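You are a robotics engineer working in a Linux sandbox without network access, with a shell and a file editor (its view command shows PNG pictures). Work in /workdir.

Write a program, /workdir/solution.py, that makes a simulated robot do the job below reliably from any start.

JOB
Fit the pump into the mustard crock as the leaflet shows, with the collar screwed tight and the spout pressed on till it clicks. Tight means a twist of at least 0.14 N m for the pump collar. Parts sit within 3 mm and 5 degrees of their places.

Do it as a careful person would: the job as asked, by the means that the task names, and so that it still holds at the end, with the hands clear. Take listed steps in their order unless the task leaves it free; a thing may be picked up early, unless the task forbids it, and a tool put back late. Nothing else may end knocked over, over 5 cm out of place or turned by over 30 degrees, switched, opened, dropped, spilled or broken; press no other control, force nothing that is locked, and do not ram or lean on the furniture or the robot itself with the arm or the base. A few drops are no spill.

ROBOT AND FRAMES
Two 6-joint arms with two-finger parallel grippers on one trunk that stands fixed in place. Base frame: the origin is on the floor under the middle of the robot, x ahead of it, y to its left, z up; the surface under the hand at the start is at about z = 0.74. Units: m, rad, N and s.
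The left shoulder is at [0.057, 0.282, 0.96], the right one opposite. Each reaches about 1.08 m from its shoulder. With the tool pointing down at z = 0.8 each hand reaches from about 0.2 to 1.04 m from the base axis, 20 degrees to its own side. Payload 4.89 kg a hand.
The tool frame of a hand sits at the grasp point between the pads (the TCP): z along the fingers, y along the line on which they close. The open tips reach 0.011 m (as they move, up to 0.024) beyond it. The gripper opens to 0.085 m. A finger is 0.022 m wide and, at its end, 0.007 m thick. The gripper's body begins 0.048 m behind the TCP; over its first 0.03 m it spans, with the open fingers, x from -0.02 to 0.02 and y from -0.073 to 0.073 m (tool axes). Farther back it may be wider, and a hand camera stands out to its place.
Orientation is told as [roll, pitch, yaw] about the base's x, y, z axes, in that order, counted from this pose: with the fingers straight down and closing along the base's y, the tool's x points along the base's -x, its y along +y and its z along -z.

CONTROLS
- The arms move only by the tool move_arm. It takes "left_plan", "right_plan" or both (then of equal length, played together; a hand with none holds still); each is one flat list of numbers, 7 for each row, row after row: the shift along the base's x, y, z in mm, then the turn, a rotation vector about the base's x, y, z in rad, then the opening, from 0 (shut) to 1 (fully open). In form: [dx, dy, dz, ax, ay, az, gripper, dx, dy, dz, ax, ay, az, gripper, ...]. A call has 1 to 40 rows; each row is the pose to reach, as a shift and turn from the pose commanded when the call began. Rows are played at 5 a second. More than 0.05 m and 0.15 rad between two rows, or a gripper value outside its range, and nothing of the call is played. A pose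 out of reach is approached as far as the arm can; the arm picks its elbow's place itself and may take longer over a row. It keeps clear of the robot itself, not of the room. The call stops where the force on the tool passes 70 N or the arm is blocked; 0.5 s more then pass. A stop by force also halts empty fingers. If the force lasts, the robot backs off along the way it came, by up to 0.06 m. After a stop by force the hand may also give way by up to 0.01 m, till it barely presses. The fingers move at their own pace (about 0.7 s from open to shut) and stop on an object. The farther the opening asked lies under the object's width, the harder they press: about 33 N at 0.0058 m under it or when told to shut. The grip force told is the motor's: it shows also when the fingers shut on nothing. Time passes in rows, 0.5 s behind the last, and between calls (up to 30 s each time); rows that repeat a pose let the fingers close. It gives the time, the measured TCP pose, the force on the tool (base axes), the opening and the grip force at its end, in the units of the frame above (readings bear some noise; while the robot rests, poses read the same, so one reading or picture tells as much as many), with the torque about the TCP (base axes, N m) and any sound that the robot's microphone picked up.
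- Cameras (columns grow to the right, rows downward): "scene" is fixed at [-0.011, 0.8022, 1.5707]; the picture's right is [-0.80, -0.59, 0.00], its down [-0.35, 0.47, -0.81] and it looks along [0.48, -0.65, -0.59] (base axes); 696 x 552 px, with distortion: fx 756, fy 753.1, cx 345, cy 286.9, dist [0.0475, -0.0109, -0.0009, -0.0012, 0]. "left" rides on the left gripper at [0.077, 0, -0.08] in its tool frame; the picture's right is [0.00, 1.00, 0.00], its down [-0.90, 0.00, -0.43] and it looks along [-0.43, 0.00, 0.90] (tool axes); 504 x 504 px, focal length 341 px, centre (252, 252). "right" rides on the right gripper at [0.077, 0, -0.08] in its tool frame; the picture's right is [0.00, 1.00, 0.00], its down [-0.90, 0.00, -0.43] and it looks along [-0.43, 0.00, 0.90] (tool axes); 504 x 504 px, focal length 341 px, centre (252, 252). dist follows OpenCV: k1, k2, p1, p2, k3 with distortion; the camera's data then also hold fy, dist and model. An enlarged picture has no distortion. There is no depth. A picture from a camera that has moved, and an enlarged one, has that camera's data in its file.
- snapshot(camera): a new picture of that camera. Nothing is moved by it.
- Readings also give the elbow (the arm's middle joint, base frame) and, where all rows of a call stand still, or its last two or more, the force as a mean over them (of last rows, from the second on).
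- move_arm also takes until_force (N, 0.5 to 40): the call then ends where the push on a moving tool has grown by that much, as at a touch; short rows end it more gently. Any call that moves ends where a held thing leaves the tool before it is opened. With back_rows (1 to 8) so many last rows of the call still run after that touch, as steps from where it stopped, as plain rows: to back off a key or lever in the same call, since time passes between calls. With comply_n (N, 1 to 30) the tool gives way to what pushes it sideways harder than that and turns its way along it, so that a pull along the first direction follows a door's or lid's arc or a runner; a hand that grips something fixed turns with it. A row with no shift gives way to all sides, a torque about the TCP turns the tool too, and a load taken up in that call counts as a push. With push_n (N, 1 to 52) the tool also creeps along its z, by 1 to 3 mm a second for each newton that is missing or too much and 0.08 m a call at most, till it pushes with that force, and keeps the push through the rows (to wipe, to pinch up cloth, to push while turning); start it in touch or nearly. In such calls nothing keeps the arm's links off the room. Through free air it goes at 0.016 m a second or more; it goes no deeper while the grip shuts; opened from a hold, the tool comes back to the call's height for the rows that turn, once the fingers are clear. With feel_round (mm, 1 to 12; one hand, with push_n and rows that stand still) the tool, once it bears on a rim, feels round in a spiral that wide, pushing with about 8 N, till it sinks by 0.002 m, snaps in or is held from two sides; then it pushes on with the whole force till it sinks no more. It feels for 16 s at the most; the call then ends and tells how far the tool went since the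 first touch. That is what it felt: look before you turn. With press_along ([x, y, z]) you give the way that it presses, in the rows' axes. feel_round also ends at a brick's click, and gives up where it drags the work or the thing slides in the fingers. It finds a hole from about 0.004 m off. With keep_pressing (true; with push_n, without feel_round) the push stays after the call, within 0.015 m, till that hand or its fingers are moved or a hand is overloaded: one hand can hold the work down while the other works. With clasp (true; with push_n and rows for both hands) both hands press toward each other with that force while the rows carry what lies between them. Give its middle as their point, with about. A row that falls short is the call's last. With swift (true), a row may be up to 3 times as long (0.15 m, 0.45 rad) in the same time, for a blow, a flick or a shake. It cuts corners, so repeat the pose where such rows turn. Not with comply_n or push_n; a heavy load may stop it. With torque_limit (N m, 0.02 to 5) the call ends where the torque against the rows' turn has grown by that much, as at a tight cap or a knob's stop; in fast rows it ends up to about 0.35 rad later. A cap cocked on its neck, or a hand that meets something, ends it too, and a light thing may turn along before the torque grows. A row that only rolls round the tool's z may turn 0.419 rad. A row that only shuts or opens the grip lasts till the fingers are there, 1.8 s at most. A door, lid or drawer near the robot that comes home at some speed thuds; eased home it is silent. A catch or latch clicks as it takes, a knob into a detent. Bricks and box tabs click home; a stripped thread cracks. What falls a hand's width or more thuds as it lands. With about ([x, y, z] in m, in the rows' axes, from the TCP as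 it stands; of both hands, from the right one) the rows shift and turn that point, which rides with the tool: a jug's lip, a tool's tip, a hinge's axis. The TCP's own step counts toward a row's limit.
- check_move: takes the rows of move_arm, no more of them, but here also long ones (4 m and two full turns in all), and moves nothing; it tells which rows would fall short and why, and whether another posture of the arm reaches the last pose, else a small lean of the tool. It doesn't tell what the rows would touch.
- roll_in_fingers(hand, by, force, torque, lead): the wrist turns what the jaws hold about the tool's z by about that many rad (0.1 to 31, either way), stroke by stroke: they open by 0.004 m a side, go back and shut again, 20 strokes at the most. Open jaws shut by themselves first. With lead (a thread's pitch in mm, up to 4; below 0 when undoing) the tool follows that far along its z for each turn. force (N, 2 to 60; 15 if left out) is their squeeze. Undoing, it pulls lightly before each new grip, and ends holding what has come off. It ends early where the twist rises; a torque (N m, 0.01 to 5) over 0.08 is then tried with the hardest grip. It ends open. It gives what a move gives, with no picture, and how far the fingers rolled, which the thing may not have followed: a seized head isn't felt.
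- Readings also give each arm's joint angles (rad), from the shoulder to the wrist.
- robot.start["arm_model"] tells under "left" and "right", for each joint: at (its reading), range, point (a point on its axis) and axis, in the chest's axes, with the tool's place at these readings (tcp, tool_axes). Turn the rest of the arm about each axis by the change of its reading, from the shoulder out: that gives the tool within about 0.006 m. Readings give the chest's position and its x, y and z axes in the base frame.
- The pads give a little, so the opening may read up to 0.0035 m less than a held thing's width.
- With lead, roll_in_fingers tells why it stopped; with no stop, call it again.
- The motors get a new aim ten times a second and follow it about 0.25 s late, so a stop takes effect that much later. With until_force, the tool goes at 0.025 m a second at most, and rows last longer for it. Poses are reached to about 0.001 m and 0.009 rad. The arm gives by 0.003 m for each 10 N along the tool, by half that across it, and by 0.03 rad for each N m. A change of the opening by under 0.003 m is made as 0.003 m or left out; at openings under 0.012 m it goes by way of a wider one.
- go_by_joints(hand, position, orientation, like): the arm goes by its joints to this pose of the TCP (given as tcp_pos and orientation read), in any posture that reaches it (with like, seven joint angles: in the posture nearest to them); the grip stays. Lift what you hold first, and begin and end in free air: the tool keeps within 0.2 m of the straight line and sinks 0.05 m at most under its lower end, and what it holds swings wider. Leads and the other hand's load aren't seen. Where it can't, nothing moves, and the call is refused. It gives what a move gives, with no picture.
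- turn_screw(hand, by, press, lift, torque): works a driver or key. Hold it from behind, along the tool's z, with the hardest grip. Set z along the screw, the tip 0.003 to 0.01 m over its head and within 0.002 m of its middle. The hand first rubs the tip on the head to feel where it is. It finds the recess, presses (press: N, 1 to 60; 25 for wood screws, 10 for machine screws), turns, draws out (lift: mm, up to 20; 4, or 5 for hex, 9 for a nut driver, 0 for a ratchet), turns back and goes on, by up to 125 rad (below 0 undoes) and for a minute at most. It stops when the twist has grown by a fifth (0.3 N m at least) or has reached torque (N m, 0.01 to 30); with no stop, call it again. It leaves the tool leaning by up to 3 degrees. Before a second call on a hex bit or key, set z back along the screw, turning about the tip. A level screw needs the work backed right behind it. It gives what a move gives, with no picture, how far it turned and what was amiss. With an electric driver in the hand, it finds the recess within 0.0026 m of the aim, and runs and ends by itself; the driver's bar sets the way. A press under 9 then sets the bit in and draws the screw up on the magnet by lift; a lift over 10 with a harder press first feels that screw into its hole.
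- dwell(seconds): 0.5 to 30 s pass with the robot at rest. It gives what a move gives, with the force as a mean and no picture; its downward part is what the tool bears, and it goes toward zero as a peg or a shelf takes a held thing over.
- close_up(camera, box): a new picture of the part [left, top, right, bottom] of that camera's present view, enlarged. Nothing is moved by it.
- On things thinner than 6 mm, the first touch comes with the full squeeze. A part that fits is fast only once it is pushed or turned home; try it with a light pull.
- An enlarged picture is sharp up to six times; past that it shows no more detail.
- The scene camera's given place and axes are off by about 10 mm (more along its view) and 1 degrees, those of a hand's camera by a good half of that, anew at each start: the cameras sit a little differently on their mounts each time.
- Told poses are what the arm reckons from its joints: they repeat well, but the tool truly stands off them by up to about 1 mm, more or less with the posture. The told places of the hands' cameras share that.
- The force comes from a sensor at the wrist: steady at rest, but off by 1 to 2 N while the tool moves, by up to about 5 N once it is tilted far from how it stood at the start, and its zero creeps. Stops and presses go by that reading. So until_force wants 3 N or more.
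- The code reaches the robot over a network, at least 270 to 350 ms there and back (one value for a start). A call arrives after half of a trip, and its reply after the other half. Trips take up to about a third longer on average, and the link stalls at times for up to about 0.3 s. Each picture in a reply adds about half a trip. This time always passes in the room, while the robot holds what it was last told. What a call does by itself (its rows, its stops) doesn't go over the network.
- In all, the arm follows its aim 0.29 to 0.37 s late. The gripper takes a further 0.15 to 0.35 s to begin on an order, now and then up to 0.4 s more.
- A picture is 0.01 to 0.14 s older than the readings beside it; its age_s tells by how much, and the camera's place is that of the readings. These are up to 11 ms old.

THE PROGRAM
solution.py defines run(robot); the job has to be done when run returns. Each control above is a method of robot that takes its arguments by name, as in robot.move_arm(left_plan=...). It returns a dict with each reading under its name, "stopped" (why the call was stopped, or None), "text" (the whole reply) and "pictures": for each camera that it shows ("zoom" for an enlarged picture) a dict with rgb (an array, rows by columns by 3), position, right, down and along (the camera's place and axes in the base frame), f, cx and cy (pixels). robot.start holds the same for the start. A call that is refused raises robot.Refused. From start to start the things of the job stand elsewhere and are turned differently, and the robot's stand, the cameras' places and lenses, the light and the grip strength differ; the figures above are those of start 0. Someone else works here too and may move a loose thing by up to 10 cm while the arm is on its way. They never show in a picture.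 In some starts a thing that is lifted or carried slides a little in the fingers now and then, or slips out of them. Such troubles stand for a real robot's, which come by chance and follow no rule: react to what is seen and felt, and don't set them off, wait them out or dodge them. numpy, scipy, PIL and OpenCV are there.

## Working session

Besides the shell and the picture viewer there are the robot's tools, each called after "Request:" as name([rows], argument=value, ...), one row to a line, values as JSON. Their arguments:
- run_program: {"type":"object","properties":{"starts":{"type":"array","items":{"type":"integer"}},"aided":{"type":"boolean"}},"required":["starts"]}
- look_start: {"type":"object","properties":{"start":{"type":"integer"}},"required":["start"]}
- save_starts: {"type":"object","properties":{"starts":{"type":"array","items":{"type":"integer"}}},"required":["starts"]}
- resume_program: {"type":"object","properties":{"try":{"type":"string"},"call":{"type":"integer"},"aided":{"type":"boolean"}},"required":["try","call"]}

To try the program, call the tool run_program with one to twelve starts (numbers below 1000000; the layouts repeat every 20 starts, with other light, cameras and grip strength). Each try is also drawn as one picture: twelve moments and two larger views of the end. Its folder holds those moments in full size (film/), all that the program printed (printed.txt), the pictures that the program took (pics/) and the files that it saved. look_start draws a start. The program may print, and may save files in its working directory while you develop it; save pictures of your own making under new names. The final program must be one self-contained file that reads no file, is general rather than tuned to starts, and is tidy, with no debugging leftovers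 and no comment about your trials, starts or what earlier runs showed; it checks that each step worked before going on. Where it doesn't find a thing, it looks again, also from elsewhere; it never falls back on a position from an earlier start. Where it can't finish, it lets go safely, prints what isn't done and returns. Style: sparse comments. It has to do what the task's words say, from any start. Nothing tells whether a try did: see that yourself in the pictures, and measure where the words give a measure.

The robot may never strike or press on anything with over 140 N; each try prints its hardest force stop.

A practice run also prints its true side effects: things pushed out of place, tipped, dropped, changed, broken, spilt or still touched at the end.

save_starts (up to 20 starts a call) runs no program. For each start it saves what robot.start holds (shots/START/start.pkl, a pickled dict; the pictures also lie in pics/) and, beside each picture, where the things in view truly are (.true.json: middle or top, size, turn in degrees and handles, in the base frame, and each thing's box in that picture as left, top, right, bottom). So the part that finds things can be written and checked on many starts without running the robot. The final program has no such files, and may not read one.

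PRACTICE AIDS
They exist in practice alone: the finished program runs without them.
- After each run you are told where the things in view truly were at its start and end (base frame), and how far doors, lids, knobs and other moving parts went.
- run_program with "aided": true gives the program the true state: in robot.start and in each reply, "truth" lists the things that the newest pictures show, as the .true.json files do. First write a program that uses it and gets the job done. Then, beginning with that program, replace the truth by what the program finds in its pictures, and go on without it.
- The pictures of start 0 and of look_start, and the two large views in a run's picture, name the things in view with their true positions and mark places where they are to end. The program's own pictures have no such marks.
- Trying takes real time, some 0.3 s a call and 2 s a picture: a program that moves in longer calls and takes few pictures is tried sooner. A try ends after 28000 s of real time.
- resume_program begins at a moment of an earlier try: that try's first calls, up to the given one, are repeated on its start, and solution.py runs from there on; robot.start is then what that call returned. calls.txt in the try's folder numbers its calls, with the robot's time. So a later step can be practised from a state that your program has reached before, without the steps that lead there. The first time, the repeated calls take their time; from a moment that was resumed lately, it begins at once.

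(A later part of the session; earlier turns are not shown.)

View /tmp/a.png

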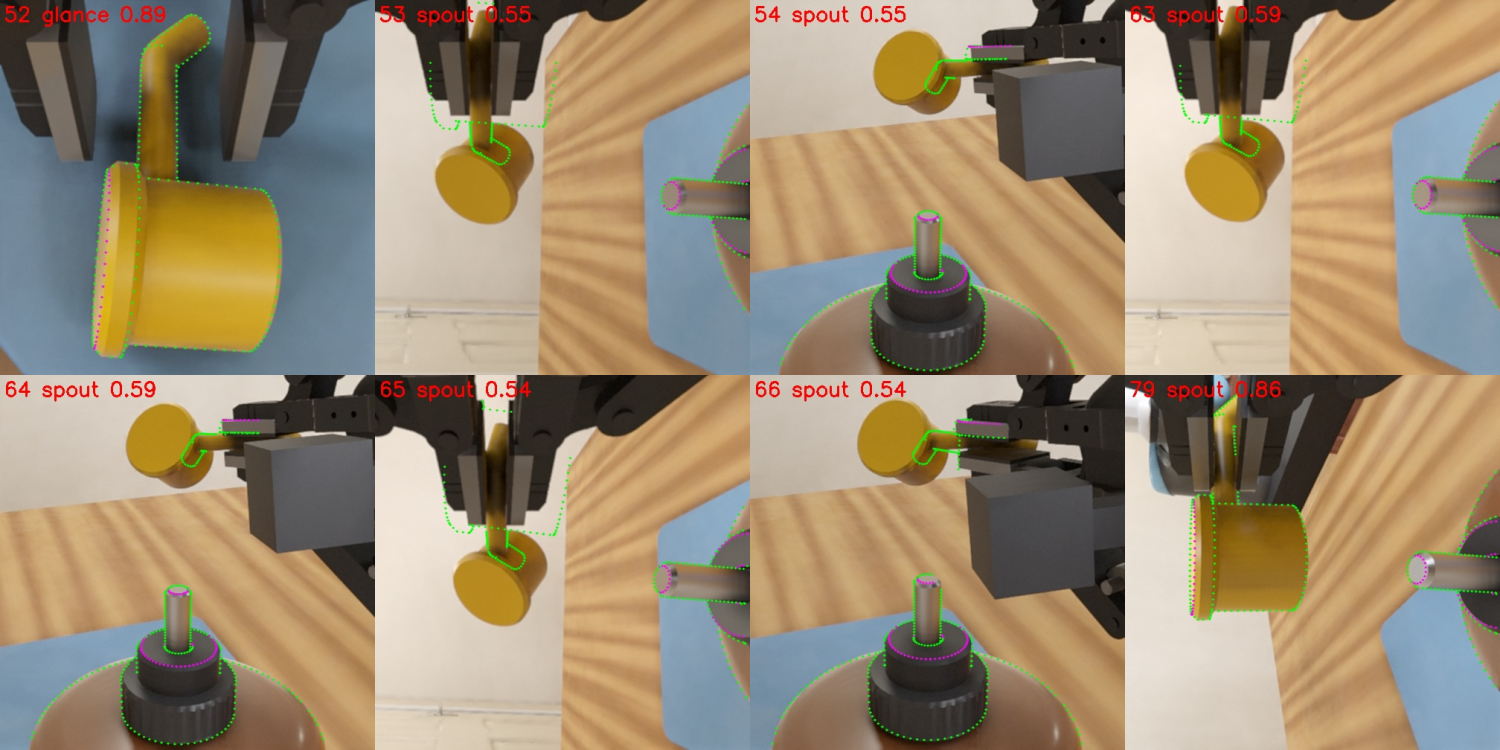

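```bash
cd /workdir; sed -n 151,162p runs/026_start342/log.txt | cut -c1-200; grep -h "snap" runs/02[036]*/log.txt | awk '{$1="";print}' | sed 's/stop [a-z]* //' | sed 's/\[[^]]* \([0-9.]*\) *\]/\1/' | awk '{printf "%s | ", $0}'; ls runs/026_start300; grep -n "^   \[1[12]" runs/026_start300/log.txt
```

```text
  measure o83 seat spout 2 m0.88 moved [-0.3 -0.3  0.7] 15 off [-0.1 -0.1  0.7] err [ 0.4 -0.   1.7] tilt 0.4/0 yaw 0.2 | guide [0.1 0.1 0.9]  e0.61
== spout None at 1623 s
  glance o85 spout m0.89 e0.86 err [-0.2  0.4  1.6] tilt 0.1/0 yaw 0.5
  glance o86 spout m0.92 e0.90 err [-0.2  0.2  1.8] tilt 0.1/0 yaw 0.5
  grasp None gap 35.6
   [1649] stop left stopped in row 10 (left hand): the force on the to snap [593.4 -15.8 940.7] [0.7, -1.0, 1.2] 0.03
  measure o87 seat spout 2 m0.90 moved [-1.9 -0.  -0.6] 0 off [-0.2 -0.3 -0.6] err [-0.2  0.   1.4] tilt 0.4/0 yaw 0.1 | guide [0.4 0.4 0.9]  e0.87
== spout None at 1658 s
>> The pump is fitted.
end [('barrel', [0.592, -0.016, 0.828], 58.0, 0), ('ball', [0.592, -0.016, 0.81], -87.0, 132), ('plunger', [0.591, -0.016, 0.873], -34.0, 0), ('collar', [0.592, -0.016, 0.872], -111.0, 0), ('spout', [
 stopped in row 10 (right hand): the force on the t snap 940.2 [-0.2, 0.1, 1.8] 0.0 |  stopped in row 10 (right hand): the force on the t snap 941.2 [0.0, 0.8, 1.6] -0.01 |  stopped in row 10 (left hand): the force on the to snap 940.4 [-0.5, 0.0, 2.0] -0.06 |  stopped in row 10 (right hand): the force on the t snap 939.7 [-0.5, 0.7, -0.1] 0.0 |  stopped in row 10 (right hand): the force on the t snap 939.2 [0.8, 1.2, 1.0] 0.0 |  stopped in row 10 (right hand): the force on the t snap 941.4 [1.0, -0.1, 1.5] 0.0 |  stopped in row 10 (right hand): the force on the t snap 940.6 [1.0, 0.4, 1.0] -0.01 |  stopped in row 10 (right hand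): the force on the t snap 940.3 [0.6, 0.9, 1.8] 0.01 |  None snap 936.7 [-0.5, -1.4, 25.6] 0.03 |  None snap 936.3 [-1.7, -1.2, 25.3] 0.02 |  stopped in row 10 (right hand): the force on the t snap  [0.1, 0.0, 1.0] 0.02 |  stopped in row 10 (right hand): the force on the t snap 940.2 [-0.9, -0.3, 1.6] 0.0 |  stopped in row 10 (right hand): the force on the t snap 940.4 [-0.3, 0.0, 0.7] 0.0 |  stopped in row 10 (right hand): the force on the t snap 939.8 [0.2, -0.8, 1.0] 0.03 |  stopped in row 10 (right hand): the force on the t snap 941.2 [-0.3, 0.3, 0.9] 0.01 |  None snap 935.3 [-1.8, -0.6, 23.6] -0.06 |  stopped in row 10 (left hand): the force on the to snap 940.5 [0.6, 0.2, 0.8] -0.01 |  None snap 936.5 [-1.2, -0.9, 25.5] 0.0 |  stopped in row 10 (right hand): the force on the t snap  [-0.8, -0.3, 1.9] 0.01 |  stopped in row 10 (right hand): the force on the t snap 940.8 [0.4, 1.3, 1.9] -0.01 |  stopped in row 10 (left hand): the force on the to snap 940.7 [0.7, -1.0, 1.2] 0.03 |  None snap 936.1 [-2.8, 0.9, 24.5] 0.01 |  stopped in row 10 (right hand): the force on the t snap 941.3 [0.4, 0.2, 2.4] 0.02 |  stopped in row 10 (right hand): the force on the t snap 940.5 [-0.8, -0.8, 1.0] -0.01 |  stopped in row 10 (right hand): the force on the t snap 940.3 [0.8, 1.5, 0.3] 0.03 | calls.txt
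film
film.png
find04.pkl
find05.pkl
find06.pkl
find07.pkl
find08.pkl
find09.pkl
find10.pkl
find11.pkl
find12.pkl
find13.pkl
find14.pkl
find15.pkl
find16.pkl
find17.pkl
log.txt
o000.jpg
o001.jpg
o002.jpg
o003.jpg
o004.jpg
o005.jpg
o006.jpg
o007.jpg
o008.jpg
o009.jpg
o010.jpg
o011.jpg
o012.jpg
o013.jpg
o014.jpg
o015.jpg
o016.jpg
o017.jpg
o018.jpg
o019.jpg
o020.jpg
o021.jpg
o022.jpg
o023.jpg
o024.jpg
o025.jpg
o026.jpg
o027.jpg
o028.jpg
o029.jpg
o030.jpg
o031.jpg
o032.jpg
o033.jpg
o034.jpg
o035.jpg
o036.jpg
o037.jpg
o038.jpg
o039.jpg
o040.jpg
o041.jpg
o042.jpg
o043.jpg
o044.jpg
o045.jpg
o046.jpg
o047.jpg
o048.jpg
o049.jpg
o050.jpg
o051.jpg
o052.jpg
o053.jpg
o054.jpg
o055.jpg
o056.jpg
o057.jpg
o058.jpg
o059.jpg
o060.jpg
o061.jpg
o062.jpg
o063.jpg
o064.jpg
o065.jpg
o066.jpg
o067.jpg
o068.jpg
o069.jpg
o070.jpg
o071.jpg
o072.jpg
pics
printed.txt
solution.py
11:   [112] stop left None thud [ 602.8   18.2 1014.8] [-0.2, 0.5, 0.1] 0.0
```

```bash
cd /workdir; ls; wc -l src/*.py; cat dev/mk.sh; cat dev/sum.sh; cat dev/hooks.py; cat dev/slip.py
```

```text
__pycache__
dev
pics
runs
shots
solution.py
src
start0
  107 src/a_geom.py
  175 src/b_solids.py
   52 src/c_models.py
  152 src/d_view.py
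   97 src/e_fit.py
  196 src/f_find.py
   69 src/k_chain.py
   79 src/m_arms.py
   98 src/n_room.py
   51 src/o_survey.py
  162 src/p_plan.py
  425 src/q_job.py
 1663 total
#!/bin/sh
cd /workdir && cat src/*.py "$@" > solution.py && python3 -m py_compile solution.py && wc -l solution.py
#!/bin/sh
# short digest of a batch
for d in /workdir/runs/$1_start*; do echo "## $(basename $d)"; python3 - $d <<'P'
import sys,re
L=open(sys.argv[1]+'/log.txt').read().split('\n')
for l in L:
    show=l.startswith(('>>','plan none','located','Traceback','  File','  lower','  looked','   [')) or 'Error' in l
    if l.startswith('plan ') and 'pick lean 0 ' not in l or ' w8 ' in l: show=True
    m=re.search(r' m(\d\.\d\d)',l)
    if m and float(m[1])<0.68: show=True
    m=re.search(r'held .*moved \[(.*?)\] (\d+)',l)
    if m and (max(abs(float(x)) for x in m[1].split())>2 or int(m[2])>2): show=True
    m=re.search(r'err \[(.*?)\]',l)
    if m and max(abs(float(x)) for x in m[1].split())>2.5: show=True
    if 'snap' in l or 'The pump is fitted' in l: show=False
    if show: print(l[:185])
P
done


# ======== development hooks
import pickle, time, traceback
_log = open('log.txt', 'w'); _T = {}; _ims = []; _dump = []
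np.set_printoptions(precision=1, suppress=True, linewidth=200)
def LOG(*a): print(*a, file=_log, flush=True)
_call = Arms.call
def _spy(self, name, **k):
    r = _call(self, name, **k); _spy.n = getattr(_spy, 'n', 0) + 1
    for t in r.get('truth') or []: _T[t['name'].split()[-1]] = t
    if r.get('heard') or r.get('stopped') and 'until_force' not in k and 'torque_limit' not in k:
        s = 'left' if 'left_plan' in k else 'right'
        LOG(f"   [{r['clock']:.0f}] stop", s, str(r.get('stopped'))[:50], r.get('heard'), np.array(r[s + '_tcp_pos']) * 1000, r[s + '_force'], r[s + '_ft_torque'][2])
    for p in r.get('pictures', {}).values(): _spy.raw = p['rgb']
    return r
Arms.call = _spy
_look = Arms.look
def _look2(self, side, points=None):
    v = _look(self, side, points); v.raw = _spy.raw; return v
Arms.look = _look2
def _err(name, b):
    t = _T.get(name)
    if not t or b is None: return ''
    c = placed(b.pose, {'barrel': (0, 0, .0535), 'ball': (0, 0, .008), 'plunger': (0, 0, .046), 'collar': (0, 0, .0175), 'spout': (.0235, 0, .015), 'crock': (0, 0, .0575)}[name])
    return f"err {(c - t['centre']) / MM} tilt {tilt_of(b.pose) / DEG:.1f}/{t['tilt']}" + (f" yaw {wrapped(heading(b.pose[:3, 0]) - (t['yaw'] - 90) * DEG) / DEG:.1f}" if name == 'spout' else '')
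def _draw(v, bodies, others, text):
    im = np.ascontiguousarray(((v.raw / 255.) ** 0.7 * 255).astype(np.uint8)[:, :, ::-1])
    for b in bodies:
        _, px, _, o = v.lines(b, [x for x in list(bodies) + list(others) if x is not b and x.shape is not b.shape])
        for p, oo in zip(px, o): cv2.circle(im, (int(p[0] * 16), int(p[1] * 16)), 16, (0, 255, 0) if oo else (255, 0, 255), -1, cv2.LINE_AA, 4)
    im = im[::-1, ::-1].copy(); cv2.putText(im, f'{len(_ims)} {text}', (5, 28), 0, 0.9, (0, 0, 255), 2)
    cv2.imwrite(f'o{len(_ims):03d}.jpg', im); _ims.append(0)
_match = match
def match(part, body, views, room):
    m = _match(part, body, views, room); match.last = (m, edge_share(views, body, room.occluders(part.name)), body, views); return m
def _wrap(cls, name, after):
    f = getattr(cls, name)
    def g(self, *a, **k):
        try: r = f(self, *a, **k)
        except (Mishap, GiveUp) as e:
            after(self, e, *a); raise
        after(self, r, *a); return r
    setattr(cls, name, g)
def _g(self, r, part):
    m, e, b, vs = match.last; LOG(f'  glance o{len(_ims)}', part.name, f'm{m:.2f} e{e:.2f}', _err(part.name, b)); _draw(vs[0], [b], self.room.occluders(), f'glance {m:.2f}')
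_wrap(Job, 'glance', _g)
def _m(self, r, part, sides, options, shifts):
    if isinstance(r, Exception): LOG('  measure', r)
    m, e, b, vs = match.last; body = options[0]; held = self.held
    LOG(f"  measure o{len(_ims)} {'held' if held else 'seat'}", part.name, len(vs), f'm{m:.2f}', 'moved', (b.pose[:3, 3] - body.pose[:3, 3]) / MM, f'{angle_between(b.pose, body.pose) / DEG:.0f}', 'off', (b.pose[:3, 3] - (mouth_of(part, self.room) if held else seat_of(part, self.room))) / MM, _err(part.name, b), '| guide', _err(part.guide, self.things[part.guide]).split('tilt')[0][4:], f"e{edge_share(vs, self.things['crock'], self.room.occluders('crock') + [b]):.2f}")
    for v in vs: _draw(v, [b] + [self.things[n] for n in ['crock', *self.seated - {'ball', part.name}]], self.room.occluders(), f'{part.name} {m:.2f}')
_wrap(Job, 'measure', _m)
_es = edge_share
def edge_share(views, body, others):
    edge_share.last = (_es(views, body, others), views, body); return edge_share.last[0]
def _b(self, r):
    e, vs, b = edge_share.last; LOG(f'  ball o{len(_ims)} {r} {e:.2f}', _T.get('ball', {}).get('centre')); _draw(vs[0], [b], [], 'ball')
_wrap(Job, 'ball_shows', _b)
_wrap(Job, 'look_again', lambda self, r, part: LOG('  looked again', r, _err('crock', self.things['crock']), sorted(self.seated)))
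_wrap(Job, 'lower', lambda self, r, part: r is True or LOG('  lower', r, self.arms.tool(self.side)[:3, 3] * 1000))
_wrap(Job, 'prepare', lambda self, r: [LOG('found', n, _err(n, self.things.get(n))) for n in ['crock', *PARTS]])
_wrap(Job, 'locate', lambda self, r, part: LOG('located', part.name, r, _err(part.name, self.things.get(part.name)), self.things[part.name].middle * 1000 if part.name in self.things else None))
_wrap(Job, 'persist', lambda self, r, step, part: LOG(f"== {part.name} {r} at {self.arms.reading['clock']:.0f} s"))
_wrap(Job, 'grasp', lambda self, r, part, grip: LOG(f'  grasp {r} gap {self.arms.gap(self.side) * 1000:.1f}'))
_wrap(Job, 'roll', lambda self, r, angle, *a: angle < 0 and LOG(f'   roll {r[0]:.2f} {str(r[1])[-75:-40]}', self.arms.tool(self.side)[:3, 3] * 1000, self.arms.reading[self.side + '_force'], self.arms.reading[self.side + '_ft_torque'][2]))
_plan = plan_picking
def plan_picking(part, front, room):
    t = time.process_time(); p = _plan(part, front, room)
    if p:
        g = room.things[part.name].pose @ inverse(p[1].pose)
        LOG(f'plan {part.name} {p[0]} w{p[1].width * 1000:.0f} open {p[2] * 1000:.0f} pick lean {lean_of(g) / DEG:.0f} x', g[:3, 0], 'z', g[:3, 2], f'place lean {lean_of(inverse(p[1].pose)) / DEG:.0f}', f'{time.process_time() - t:.1f}s')
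    else: LOG('plan none', part.name, f'{time.process_time() - t:.1f}s')
    return p
_lay = plan_laying
def plan_laying(part, room):
    t = time.process_time(); p, pose = _lay(part, room)
    if p: LOG(f'>> lay {part.name} {p.side} w{p.grip.width * 1000:.0f} pick lean {lean_of(room.things[part.name].pose @ inverse(p.grip.pose)) / DEG:.0f} tilt {tilt_of(pose) / DEG:.0f}', pose[:3, 3] * 1000, f'{time.process_time() - t:.1f}s')
    return p, pose
_find = find; _nf = [0]
def _dumpv(part, views, room):
    if _nf[0] >= 4:
        pickle.dump(dict(part=part.name, views=[dict(rgb=v.raw, f=v.f, cx=v.centre[0] + .5, cy=v.centre[1] + .5, side=v.side, tool=v.tool, pose=v.pose, hands=[(0.085, h.pose) for h in v.hands]) for v in views], mounts=room.arms.mounts, things={n: b.pose for n, b in room.things.items()}, truth=dict(_T), reading={k: v for k, v in room.arms.reading.items() if k != 'pictures'}), open(f'find{_nf[0]:02d}.pkl', 'wb'))
    _nf[0] += 1
def find(part, views, room, *a):
    _dumpv(part, views, room)
    return _find(part, views, room, *a)
_bf = best_fit
def best_fit(part, guesses, views, room):
    r = _bf(part, guesses, views, room)
    if views[0].f > 400: LOG(f'>> confirm find{_nf[0]:02d} {r[0]:.2f}', _err(part.name, r[1])); _dumpv(part, views, room)
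    return r
_print = print
def print(*a, **k):
    if 'file' not in k: _print('>>', *a, file=_log, flush=True)
    _print(*a, **k)

_run = run
def run(robot):
    try: _run(robot)
    except Exception: LOG(traceback.format_exc()); raise
    LOG('end', [(n, t['centre'], t['yaw'], t['tilt']) for n, t in _T.items() if n in ('crock', *PARTS)])

# lets each part go once, somewhere along its carry
_rng = None; _left = {}; BALL_TOO = 0.0; RANGE = (0.1, 0.3)
_carry = Job.carry
def _carry2(self, poses, **o):
    global _rng
    if _rng is None: _rng = np.random.default_rng(int(self.arms.robot.start['pictures']['left']['rgb'].sum()))
    n = self.held.name; arms, side = self.arms, self.side
    if n not in _left: _left[n] = _rng.uniform(*RANGE) if n != 'ball' or _rng.random() < BALL_TOO else 99
    d = np.cumsum(np.linalg.norm(np.diff([arms.tool(side)[:3, 3]] + [p[:3, 3] for p in poses], axis=0), axis=1))
    if d[-1] > _left[n]:
        k = int(np.argmax(d > _left[n])); _left[n] = 99
        if k > 3 and arms.play(side, poses[:k - 3]): return _carry(self, [arms.tool(side)])
        rest = poses[max(k - 3, 0):k + 4]; rest += rest[-1:] * 3
        plan = rows_of(arms.tool(side), rest, 0)
        for i in range(min(2, len(rest) - 3), len(rest)): plan[7 * i + 6] = (self.grip.width + 0.003) / FULL_GAP
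        arms.call('move_arm', **{side + '_plan': plan})
        LOG('>> DROPPED', n, 'from', arms.tool(side)[:3, 3] * 1000)
        arms.jaws(side, 0); poses = [arms.tool(side)]
    else: _left[n] -= d[-1]
    return _carry(self, poses, **o)
Job.carry = _carry2
```

```bash
cd /workdir; cat src/a_geom.py src/b_solids.py src/c_models.py src/d_view.py src/e_fit.py
```

```text
"""Fits the pump into the mustard crock: barrel, ball, plunger, collar, spout."""
import collections
import copy
import functools
import itertools

import cv2
import numpy as np
from scipy import ndimage
from scipy.spatial.transform import Rotation

MM = 0.001
DEG = np.pi / 180
UP = np.array([0.0, 0.0, 1.0])
FINGERS_DOWN = np.diag([-1.0, 1.0, -1.0])
FULL_GAP = 0.085
TABLE_Z = 0.74
MOST_ROWS = 40
PICTURE, FOCAL = 504, 341
WRIST_RADIUS = 0.075
SIDES = {'left': 1, 'right': -1}
CAMERA_AT = np.array([0.077, 0.0, -0.08])
CAMERA_TILT = 25.47 * DEG


class Mishap(Exception):
    """A step went wrong in a way that another go may mend."""


class GiveUp(Exception):
    """A step cannot be finished."""


# ---------------------------------------------------------------- poses

def turn(vector):
    return Rotation.from_rotvec(vector).as_matrix()


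def turn_of(matrix):
    return Rotation.from_matrix(matrix).as_rotvec()


def yawed(angle):
    return turn(UP * angle)


def unit(vector):
    return vector / (np.linalg.norm(vector, axis=-1, keepdims=True) + 1e-12)


def wrapped(angle):
    return (angle + np.pi) % (2 * np.pi) - np.pi


def heading(vector):
    return np.arctan2(vector[1], vector[0])


def swing(start, end):
    """Rotation vector of the shortest turn from one direction to another."""
    axis = np.cross(start, end)
    angle = np.arctan2(np.linalg.norm(axis), start @ end)
    if np.linalg.norm(axis) < 1e-9:
        axis = np.cross(start, [0.6, 0.8, 0.01])
    return unit(axis) * angle


def frame(position=(0, 0, 0), axes=np.eye(3)):
    pose = np.eye(4)
    pose[:3, :3], pose[:3, 3] = axes, position
    return pose


def inverse(pose):
    return frame(-pose[:3, :3].T @ pose[:3, 3], pose[:3, :3].T)


def placed(pose, points):
    return np.asarray(points) @ pose[:3, :3].T + pose[:3, 3]


def shifted(pose, shift):
    return frame(pose[:3, 3] + shift, pose[:3, :3])


def twisted(pose, twist, pivot):
    """The pose shifted by twist[:3] and turned by twist[3:] about the pivot."""
    spin = turn(twist[3:])
    return frame(pivot + spin @ (pose[:3, 3] - pivot) + twist[:3], spin @ pose[:3, :3])


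def tilt_of(pose):
    return np.arccos(np.clip(pose[2, 2], -1, 1))


def tool_axes(yaw, pitch=0.0):
    return yawed(yaw) @ turn([0, pitch, 0]) @ FINGERS_DOWN


MOUNT = frame(CAMERA_AT, turn([0, -CAMERA_TILT, 0]) @ yawed(np.pi / 2))


def viewpoint(target, distance, azimuth, elevation):
    """The tool pose from which the hand's camera looks straight at the target (angles in degrees)."""
    axes = tool_axes(azimuth * DEG, (elevation - 90) * DEG + CAMERA_TILT)
    return frame(target - axes @ (distance * MOUNT[:3, 2] + CAMERA_AT), axes)


# ---------------------------------------------------------------- solids

class Lathe:
    """A turned solid. The profile runs from bottom to top in mm: (r, z), with a third
    entry where the corner shows as a line."""

    def __init__(self, profile, colour=None, place=np.eye(4)):
        self.colour, self.place = colour, place
        self.r, self.z = np.array([corner[:2] for corner in profile], float).T * MM
        self.dr, self.dz = np.diff(self.r), np.diff(self.z)
        self.length = np.hypot(self.dr, self.dz)
        self.normal = np.c_[self.dz, -self.dr] / self.length[:, None]
        steps = np.clip(self.r / 9, 1.5 * MM, 4 * MM)
        counts = np.ceil(2 * np.pi * self.r / steps).astype(int)[1:-1]
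        self.ring = np.repeat(np.arange(1, len(profile) - 1), counts)
        self.ring_angle = np.concatenate([(np.arange(n) + 0.5) * 2 * np.pi / n for n in counts])
        self.marked = np.array([len(corner) > 2 for corner in profile])[self.ring]
        counts = np.where(self.dz > 0, self.length // steps[1:], 0).astype(int)
        self.flank = np.repeat(np.arange(len(counts)), counts)
        self.flank_at = np.concatenate([(np.arange(n) + 0.5) / max(n, 1) for n in counts])
        area = np.cumsum((self.r[1:] + self.r[:-1]) * self.length)
        count = int(np.pi * area[-1] / (2.5 * steps.max()) ** 2) + 8
        spot = np.interp((np.arange(count) + 0.5) / count * area[-1], np.r_[0, area], np.arange(len(profile)))
        face, angle = spot.astype(int), np.arange(count) * 2.39996
        self.skin = placed(place, self.on_face(face, spot - face, angle))

    @staticmethod
    def spun(r, z, angle):
        return np.stack([r * np.cos(angle), r * np.sin(angle), z], -1)

    def on_face(self, face, part, angle):
        return self.spun(self.r[face] + part * self.dr[face], self.z[face] + part * self.dz[face], angle)

    def edges(self, eye):
        """Points, tangents and outward normals of the lines seen from eye, and which are outline."""
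        eye = placed(inverse(self.place), eye)
        points = self.spun(self.r[self.ring], self.z[self.ring], self.ring_angle)
        normals = [self.spun(*self.normal[self.ring - k].T, self.ring_angle) for k in (0, 1)]
        facing = [np.sum(normal * (eye - points), 1) > 0 for normal in normals]
        outline = facing[0] != facing[1]
        keep = outline | (self.marked & facing[0])
        tangents = self.spun(1.0, 0 * self.ring_angle, self.ring_angle + np.pi / 2)
        found = [(points[keep], tangents[keep], unit(sum(normals))[keep], outline[keep])]
        face = self.flank
        cosine = (self.r[face] + (eye[2] - self.z[face]) * self.dr[face] / self.dz[face]) / (np.hypot(*eye[:2]) + 1e-9)
        keep = np.abs(cosine) < 0.98
        face = face[keep]
        for side in (1, -1):
            angle = heading(eye) + side * np.arccos(cosine[keep])
            found.append((self.on_face(face, self.flank_at[keep], angle),
                          unit(self.spun(self.dr[face], self.dz[face], angle)),
                          self.spun(*self.normal[face].T, angle), np.ones(len(face), bool)))
        points, tangents, normals, outline = (np.concatenate(column) for column in zip(*found))
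        axes = self.place[:3, :3].T
        return placed(self.place, points), tangents @ axes, normals @ axes, outline

    def hides(self, points, eye):
        back = inverse(self.place)
        start = placed(back, points)
        ray = placed(back, eye) - start
        rise = np.where(np.abs(ray[:, 2:]) < 1e-4, 1e-4, ray[:, 2:])
        t0, t1 = (self.z[:-1] - start[:, 2:]) / rise, self.dz / rise
        x0, y0 = start[:, :1] + t0 * ray[:, :1], start[:, 1:2] + t0 * ray[:, 1:2]
        x1, y1 = t1 * ray[:, :1], t1 * ray[:, 1:2]
        a = x1 * x1 + y1 * y1 - self.dr ** 2 + 1e-18
        b = x0 * x1 + y0 * y1 - self.r[:-1] * self.dr
        square = b * b - a * (x0 * x0 + y0 * y0 - self.r[:-1] ** 2)
        hit = np.zeros(len(start), bool)
        for side in (1, -1):
            s = (side * np.sqrt(np.abs(square)) - b) / a
            t = t0 + s * t1
            hit |= ((square > 0) & (s >= 0) & (s <= 1) & (t > 0) & (t < 1)).any(1)
        return hit

    def distance(self, points):
        """Distance to the solid, taken as a stack of filled cylinders."""
        local = placed(inverse(self.place), points)
        wall = self.dz > 0
        out = np.hypot(local[:, :1], local[:, 1:2]) - np.maximum(self.r[:-1], self.r[1:])[wall]
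        over = np.abs(local[:, 2:] - (self.z[:-1] + self.dz / 2)[wall]) - self.dz[wall] / 2
        return (np.hypot(out.clip(0), over.clip(0)) + np.maximum(out, over).clip(None, 0)).min(1)


class Box:
    """A block given by its spans in mm; lines are the (start, end) pairs that are fitted to pictures."""

    colour = None

    def __init__(self, x, y, z, lines=(), place=np.eye(4)):
        spans = np.sort(np.array([x, y, z], float), 1) * MM
        self.place = place @ frame(spans.mean(1))
        self.half = np.ptp(spans, axis=1) / 2
        ticks = [np.linspace(-half, half, min(int(half / (4 * MM)) + 2, 12)) for half in self.half]
        grid = np.stack(np.meshgrid(*ticks), -1).reshape(-1, 3)
        self.skin = placed(self.place, grid[(np.abs(grid) > self.half - 1e-6).any(1)])
        self.lines = [placed(place, np.array(line) * MM) for line in lines]

    def edges(self, eye):
        found = [(np.zeros((0, 3)), np.zeros((0, 3)))]
        for start, end in self.lines:
            count = int(np.linalg.norm(end - start) / (5 * MM))
            found.append((np.linspace(start, end, count), np.tile(unit(end - start), (count, 1))))
        points, tangents = (np.concatenate(column) for column in zip(*found))
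        normals = np.cross(tangents, self.place[:3, 2])
        far = np.sum(normals * (eye - points), 1) < 0
        return points[far], tangents[far], normals[far], far[far]

    def hides(self, points, eye):
        back = inverse(self.place)
        start = placed(back, points)
        ray = placed(back, eye) - start + 1e-12
        low, high = (-self.half - start) / ray, (self.half - start) / ray
        before_lens = 1 - 0.025 / np.linalg.norm(ray, axis=1)
        return np.minimum(low, high).max(1).clip(0) < np.minimum(np.maximum(low, high).min(1), before_lens)

    def distance(self, points):
        out = np.abs(placed(inverse(self.place), points)) - self.half
        return np.linalg.norm(out.clip(0), axis=1) + out.max(1).clip(None, 0)


class Shape:
    def __init__(self, *solids):
        self.solids = solids
        self.skin = np.concatenate([solid.skin for solid in solids])
        self.middle = (self.skin.min(0) + self.skin.max(0)) / 2
        self.radius = np.linalg.norm(self.skin - self.middle, axis=1).max() + 3 * MM


class Body:
    """A shape at a pose in the base frame."""

    def __init__(self, shape, pose):
        self.shape, self.pose = shape, pose
        self.middle = placed(pose, shape.middle)

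    def skin(self):
        return placed(self.pose, self.shape.skin)

    def hides(self, points, eye):
        hidden = np.zeros(len(points), bool)
        near = np.linalg.norm(np.cross(unit(points - eye), self.middle - eye), axis=1) < self.shape.radius
        if near.any():
            back = inverse(self.pose)
            points, eye = placed(back, points[near]), placed(back, eye)
            hidden[near] = np.any([solid.hides(points, eye) for solid in self.shape.solids], 0)
        return hidden

    def distance(self, points, cap=0.05):
        points = points[np.linalg.norm(points - self.middle, axis=1) < self.shape.radius + cap]
        if not len(points):
            return cap
        points = placed(inverse(self.pose), points)
        return min(cap, *(solid.distance(points).min() for solid in self.shape.solids))

    def edges(self, eye, others=()):
        """Points, tangents, normals and outline flags of the lines that nothing hides from eye."""
        local = placed(inverse(self.pose), eye)
        points, tangents, normals, outline = (
            np.concatenate(column) for column in zip(*(solid.edges(local) for solid in self.shape.solids)))
        axes = self.pose[:3, :3].T
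        points, tangents, normals = placed(self.pose, points), tangents @ axes, normals @ axes
        keep = self.shows(points + 0.15 * MM * normals, eye, others)
        return points[keep], tangents[keep], normals[keep], outline[keep]

    def shows(self, points, eye, others):
        return ~np.any([body.hides(points, eye) for body in (self, *others)], 0)


def tube(start, end, radius, colour):
    start, end = np.array(start, float), np.array(end, float)
    length = np.linalg.norm(end - start)
    place = frame(start * MM, turn(swing(UP, unit(end - start))))
    return Lathe([(0, 0), (radius, 0), (radius, length), (0, length)], colour, place)


def tip_reach(gap):
    """How far the finger tips reach beyond the TCP at this opening."""
    return np.sqrt(0.05715 ** 2 - (gap / 2 - 0.0049) ** 2) - 0.033


@functools.lru_cache(None)
def hand_shape(gap):
    half, tip = gap / 2 / MM, tip_reach(gap) / MM
    boxes = [Box((-20, 20), (-42, 42), (-100, -49)), Box((-57, -31), (-15, 15), (-123, -83)),
             Box((62, 98), (-14, 14), (-118, -83)), Lathe([(0, -210), (39, -210), (39, -100), (0, -100)])]
    for side in (1, -1):
        boxes += [Box((-11, 11), (side * half, side * (half + 7)), (tip - 38, tip)),
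                  Box((-9, 9), (side * (half + 7), side * (half + 14)), (tip - 40, tip - 6)),
                  Box((-19, 19), (side * half, side * (half + 33)), (tip - 62, tip - 38)),
                  Box((-19, 19), (side * half / 2, side * (63 + half * 0.3)), (-96, tip - 62))]
    return Shape(*boxes)


def board_shape():
    corners = np.array([(120, -270), (120, 270), (-120, 270), (-120, -270)], float)
    lines = []
    for start, end in zip(corners, np.roll(corners, -1, 0)):
        inset = 25 * unit(end - start)
        lines.append(([*(start + inset), -1], [*(end - inset), -1]))
    return Shape(Box((-120, 120), (-270, 270), (-12, -1), lines))


# The board's origin is the middle of its top, with x toward the leaflet behind it.
BOARD_THICKNESS = 12 * MM
CUP_SEAT = np.array([-60, 140, 7]) * MM
BOARD = board_shape()
STANDS = Shape(Box((24, 76), (124, 176), (0, 50)), Box((-43, 3), (197, 243), (0, 14)))
CUP = Shape(Lathe([(0, 0), (9.5, 0), (9.5, 9), (0, 9)], place=frame(CUP_SEAT * (1, 1, 0))))
LEAFLET_ROOM = Shape(Box((0, 200), (-340, 340), (0, 305), place=frame((0.127, 0, -0.012), turn([0, 27 * DEG, 0]))))

# Each part's origin is the middle of its foot; the spout's nozzle points along its x.
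LINE = True
CROCK = Shape(Lathe([(0, 0), (70, 0), (75.1, 5.2), (75, 78, LINE), (74.6, 80.6), (73.8, 83.4), (72.4, 86.5),
                     (70.5, 89), (66, 91.8), (60, 93.8), (45, 97), (20.5, 100), (20.5, 101.5), (21.7, 103),
                     (21.6, 113.4), (21, 115, LINE), (17.7, 115, LINE), (16.1, 113, LINE), (16.1, 95), (0, 95)]))
BARREL = Shape(Lathe([(0, 0), (5.5, 0), (7, 1.4), (7, 20), (15.55, 28), (15.55, 91.7), (21.4, 91.7), (21.4, 95.3),
                      (15.3, 95.3), (15.3, 106.6), (14.7, 107.2), (13.1, 107.1, LINE), (13.1, 52), (0, 52)], 'white'))
BALL = Shape(Lathe([(8 * np.sin(a), 8 - 8 * np.cos(a)) for a in np.linspace(0, np.pi, 13)], 'steel'))
PLUNGER = Shape(Lathe([(0, 0), (11, 0), (12, 1), (12, 10.6), (11, 12), (0, 12)], 'black'),
                Lathe([(0, 11), (6, 11), (6, 90.4), (4.6, 92, LINE), (0, 92)]))
COLLAR = Shape(Lathe([(0, 16), (22.5, 16), (22.5, 0, LINE), (27.8, 0), (27.8, 17.5), (26, 20), (20.1, 20),
                      (20.1, 33), (18, 35, LINE), (6.75, 35, LINE), (6.75, 20), (0, 20)], 'black'))
SPOUT = Shape(Lathe([(0, 14), (6.2, 14), (6.2, 2), (8, 0, LINE), (16.1, 0), (16.1, 25), (18.5, 25), (18.5, 28.2),
                     (17.1, 30, LINE), (0, 30)], 'yellow'),
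              tube((14, 0, 19), (52, 0, 19), 4.1, 'yellow'), tube((51, 0, 19.5), (62.2, 0, 9.8), 4.1, 'yellow'))


# ---------------------------------------------------------------- pictures

class View:
    """A hand camera's picture with the camera's pose (x right, y down, z along)."""

    def __init__(self, picture, side, tool, mount, hands):
        self.side, self.tool, self.hands = side, tool, hands
        self.pose = tool @ mount
        self.f, self.centre = picture['f'], np.array([picture['cx'], picture['cy']]) - 0.5
        self.rgb = cv2.GaussianBlur(picture['rgb'].astype(np.float32), (0, 0), 0.8)
        self.size = np.array(self.rgb.shape[1::-1])
        self.layers = {}

    @property
    def eye(self):
        return self.pose[:3, 3]

    def project(self, points):
        local = (points - self.eye) @ self.pose[:3, :3]
        return local[..., :2] / local[..., 2:].clip(0.005) * self.f + self.centre

    def inside(self, pixels, margin=3):
        return ((pixels > margin) & (pixels < self.size - 1 - margin)).all(-1)

    def on_plane(self, pixels, height):
        rays = np.c_[(pixels - self.centre) / self.f, np.ones(len(pixels))] @ self.pose[:3, :3].T
        return self.eye + rays * (height - self.eye[2]) / rays[:, 2:].clip(None, -1e-3)

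    def pixel_size(self, point):
        return max((point - self.eye) @ self.pose[:3, 2], 0.02) / self.f

    def lines(self, body, others=()):
        """The body's visible line points, their pixels, outward image normals and outline flags."""
        points, tangents, normals, outline = body.edges(self.eye, (*self.hands, *others))
        pixels = self.project(points)
        along = unit(self.project(points + 1e-4 * tangents) - pixels)
        across = np.c_[along[:, 1], -along[:, 0]]
        across[np.sum(across * (self.project(points + 1e-4 * normals) - pixels), 1) < 0] *= -1
        keep = self.inside(pixels)
        return points[keep], pixels[keep], across[keep], outline[keep]

    def blue(self):
        if 'blue' not in self.layers:
            red, _, blue = cv2.split(self.rgb)
            self.layers['blue'] = ((blue - red) / (blue + red + 20) / 0.3 + 0.5).clip(0, 1)
        return self.layers['blue']

    def colour(self, name):
        """How much each pixel looks like that stuff, from 0 to 1."""
        if name not in self.layers:
            red, green, blue = cv2.split(np.log(self.rgb + 4))
            light = np.log(self.rgb.mean(2) + 4)
            light -= np.percentile(light, 75)
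            if name == 'white':
                found = ramp(red - blue, -0.3, -0.1) * ramp(red - blue, 0.6, 0.35) * ramp(light, -1.1, -0.6)
            elif name == 'black':
                found = ramp(light, -0.4, -0.9) * ramp(red - blue, 0.8, 0.5) * ramp(red - blue, -0.55, -0.3)
            elif name == 'yellow':
                found = ramp(green - blue - 1.7 * (red - green), 0.15, 0.5) * ramp(red - blue, 0.2, 0.5)
            else:
                grey = ramp(red - blue, -0.25, -0.1) * ramp(red - blue, 0.55, 0.35)
                found = grey * ramp(self.sparkle(light), 0.012, 0.05)
            self.layers[name] = found.astype(np.float32)
        return self.layers[name]

    def sparkle(self, light):
        """Contrast in all directions at once, as the room's mirror image in the ball has it."""
        scale = 1.1 * MM / self.pixel_size(self.on_plane(self.size[None] / 2, TABLE_Z + 0.03)[0])
        scale = float(np.clip(scale, 1, 12))
        dy, dx = np.gradient(cv2.GaussianBlur(np.exp(light.clip(None, 0.5)), (0, 0), 0.5 * scale) * scale)
        xx, yy, xy = (cv2.GaussianBlur(product, (0, 0), 2.5 * scale) for product in (dx * dx, dy * dy, dx * dy))
        return np.sqrt(((xx + yy) / 2 - np.hypot((xx - yy) / 2, xy)).clip(0))

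    def free_of(self, bodies):
        """Mask of the pixels that neither the bodies nor the hands cover."""
        free = np.ones(PICTURE // 4 * PICTURE // 4, bool)
        for body in (*bodies, *self.hands):
            if body not in self.layers:
                pixels = np.argwhere(np.ones((PICTURE // 4,) * 2))[:, ::-1] * 4 + 1.5
                self.layers[body] = body.hides(self.on_plane(pixels, TABLE_Z), self.eye)
            free &= ~self.layers[body]
        free = cv2.erode(free.reshape(PICTURE // 4, -1).astype(np.float32), np.ones((2, 2)))
        return cv2.resize(free, (PICTURE, PICTURE))

    def grain(self, blur):
        """Thin edges as a field of doubled normal angles; broad streaks cancel out."""
        if blur not in self.layers:
            level = cv2.GaussianBlur(self.rgb.mean(2), (0, 0), 2)[..., None] + 40
            image = self.rgb @ CONTRAST
            dx, dy = (cv2.Sobel(image, cv2.CV_32F, *order) / 4 / level for order in ((1, 0), (0, 1)))
            power = np.sum(dx * dx + dy * dy, 2, keepdims=True)
            field = np.dstack([np.sum(dx * dx - dy * dy, 2), np.sum(2 * dx * dy, 2)]) / (power + 0.15 ** 2)
            field = cv2.GaussianBlur(field, (0, 0), blur) - cv2.GaussianBlur(field, (0, 0), 3 * blur + 3)
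            self.layers[blur] = field * np.hypot(1, blur / 1.5)
        return self.layers[blur]

    def edge_offsets(self, pixels, across, reach, bluer=0):
        """Distance to the best edge across each line point, and the edge's weight (0: none).
        With bluer (1 or -1) only edges count that have the board's blue outside or inside."""
        steps = np.arange(-np.ceil(reach) - 1.5, np.ceil(reach) + 1.6, 0.5)
        along = np.c_[-across[:, 1], across[:, 0]]
        grid = pixels[:, None] + across[:, None] * steps[:, None]
        image = self.blue() if bluer else self.rgb
        profile = sum(sampled(image, (grid + k * along[:, None]).clip(0, PICTURE - 1)) for k in (-1.5, 0, 1.5)) / 3
        change = profile[:, 2:] - profile[:, :-2]
        if bluer:
            strength = (0.3 * bluer * change).clip(0) * (profile.max(1, keepdims=True) > 0.6)
        else:
            strength = np.linalg.norm(change @ CONTRAST, axis=2) / (profile.mean((1, 2))[:, None] + 40)
        left, middle, right = strength[:, :-2], strength[:, 1:-1], strength[:, 2:]
        weight = ((middle >= left) & (middle > right)) * middle ** 2 / (middle ** 2 + 0.03 ** 2)
        best = np.argmax(weight * middle ** 0.3 * np.exp(-(steps[2:-2] / reach) ** 2), 1)
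        left, middle, right, weight = (a[np.arange(len(best)), best] for a in (left, middle, right, weight))
        fine = (0.25 * (left - right) / np.minimum(left - 2 * middle + right, -1e-9)).clip(-0.25, 0.25)
        return steps[2:-2][best] + fine, weight


# Brightness and two colour differences; colour counts more, as shadows and wood grain have little.
CONTRAST = np.array([[1 / 3, 1 / 3, 1 / 3], [0.7, 0, -0.7], [-0.7, 1.4, -0.7]], np.float32).T


def ramp(value, zero, one):
    return ((value - zero) / (one - zero)).clip(0, 1)


def sampled(image, pixels):
    """The image at a two-dimensional array of pixels; zero outside of it."""
    return cv2.remap(image, pixels.astype(np.float32), None, cv2.INTER_LINEAR)


def doubled(across):
    return np.c_[across[:, 0] ** 2 - across[:, 1] ** 2, 2 * across[:, 0] * across[:, 1]]


def edge_equations(view, body, others, reach, by_blue=False):
    """For each line point: its place, the way in which a shift moves it across its line in the
    picture, the offset (m) of the edge found there, and a robust weight."""
    points, pixels, across, outline = view.lines(body, others)
    if len(points) < 4:
        return np.zeros((0, 3)), np.zeros((0, 3)), np.zeros(0), np.zeros(0), np.zeros(0)
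    scale = view.pixel_size(body.middle)
    reach = float(np.clip(reach / scale, 1.5, 40))
    offset, weight = view.edge_offsets(pixels, across, reach, by_blue * (-1 if body.shape is BOARD else 1))
    depth = (points - view.eye) @ view.pose[:3, 2]
    slope = np.c_[across * view.f, -np.sum(across * (pixels - view.centre), 1)] / depth[:, None]
    return points, scale * slope @ view.pose[:3, :3].T, scale * offset, weight / (1 + (2.5 * offset / reach) ** 2), outline


def twist_rows(points, slope, pivot):
    return np.c_[slope, np.cross(points - pivot, slope)]


# ---------------------------------------------------------------- fitting shapes to pictures

VIEW_SLACK = np.array([0.3 * MM] * 3 + [0.03 * DEG] * 3)
MOUNT_SLACK = np.array([8 * MM] * 3 + [0.8 * DEG] * 3)
JOINT_SLACK = np.array([2, 2, 0.5, 0, 0, 0]) * MM
SWELL = 0.15 * MM
SURE = 0.55


def adjust(views, bodies, slacks, reaches, others=(), mounts=None, by_blue=False, joined=0):
    """Lays the bodies' lines on the pictures' edges. A slack tells how far a body may be from its
    given pose (shift, then turn); the first bodies, as many as are joined, may also shift as one.
    Each view's pose gives a little, and with mounts, so do those."""
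    sides = sorted(mounts or ())
    slack = np.concatenate([*slacks, *[VIEW_SLACK] * len(views), *[MOUNT_SLACK] * len(sides)])
    spread = np.diag(slack ** 2)
    spread[:6 * joined, :6 * joined] += np.tile(np.diag(JOINT_SLACK ** 2), (joined, joined))
    prior = np.linalg.inv(spread)
    state = np.zeros(len(slack))
    blocks = state.reshape(-1, 6)
    bases = [view.tool @ mounts[view.side] if sides else view.pose for view in views]
    for view, base in zip(views, bases):
        view.pose = base
    for reach in reaches:
        matrix, vector = prior.copy(), -prior @ state
        for v, view in enumerate(views):
            for b, body in enumerate(bodies):
                around = [other for other in (*bodies, *others) if other is not body]
                points, slope, offset, weight, outline = edge_equations(view, body, around, reach * MM, by_blue)
                rows = np.zeros((len(points), len(blocks), 6))
                rows[:, b] = twist_rows(points, slope, body.middle)
                camera = -twist_rows(placed(inverse(view.pose), points), slope @ view.pose[:3, :3], 0)
                rows[:, len(bodies) + v] = camera
                if sides:
                    rows[:, sides.index(view.side) - len(sides)] = camera
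                rows = rows.reshape(len(points), len(slack))
                weight = weight / np.hypot(0.25 * MM, 0.6 * view.pixel_size(body.middle)) ** 2
                # An outline may look a little swollen all round; that says nothing about its distance.
                swell = weight * outline
                weighted = rows.T * weight - np.outer(swell @ rows, swell) / (swell.sum() + SWELL ** -2)
                matrix += weighted @ rows
                vector += weighted @ offset
        step = np.linalg.solve(matrix, vector)
        state += step
        bodies = [Body(body.shape, twisted(body.pose, twist, body.middle))
                  for body, twist in zip(bodies, step.reshape(-1, 6))]
        for v, view in enumerate(views):
            shared = blocks[sides.index(view.side) - len(sides)] if sides else np.zeros(6)
            view.pose = bases[v] @ motion(shared) @ motion(blocks[len(bodies) + v])
    for side in sides:
        mounts[side] = mounts[side] @ motion(blocks[sides.index(side) - len(sides)])
    return bodies


def motion(twist):
    return frame(twist[:3], turn(twist[3:]))


def edge_share(views, body, others):
    """The share of the body's visible lines that lie on edges in the pictures."""
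    found = total = 0
    for view in views:
        _, pixels, across, _ = view.lines(body, others)
        if len(pixels) >= 4:
            reach = 1.2 + 0.5 * MM / view.pixel_size(body.middle)
            offset, weight = view.edge_offsets(pixels, across, 2 * reach)
            found, total = found + np.sum(weight * (np.abs(offset) < reach)), total + len(pixels)
    return found / (total + 5)


def colour_share(views, colour, points, others):
    """How well each of a two-dimensional array of points has the colour in the pictures that show it."""
    found = total = 0
    for view in views:
        free = view.free_of(others)
        both = sampled(np.dstack([free * view.colour(colour), free]), view.project(points))
        found, total = found + both[..., 0], total + both[..., 1]
    return found / (total + 0.3)


def fitted(views, body, slack, reaches, others):
    """Fits one body and leaves the views' poses as they are."""
    return adjust([copy.copy(view) for view in views], [body], [slack], reaches, others)[0]


def best_shift(views, body, shifts, others):
    """Of the shifted bodies, the one whose lines run best along edges, after its score."""
    score, count = np.zeros(len(shifts)), 5
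    for view in views:
        points, _, across, _ = view.lines(body, others)
        if len(points):
            grain = view.grain(max(1.5, round(1.2 * MM / view.pixel_size(body.middle))))
            score += np.sum(sampled(grain, view.project(points + shifts[:, None])) * doubled(across), (1, 2))
            count += len(points)
    return score.max() / count, Body(body.shape, shifted(body.pose, shifts[score.argmax()]))
```

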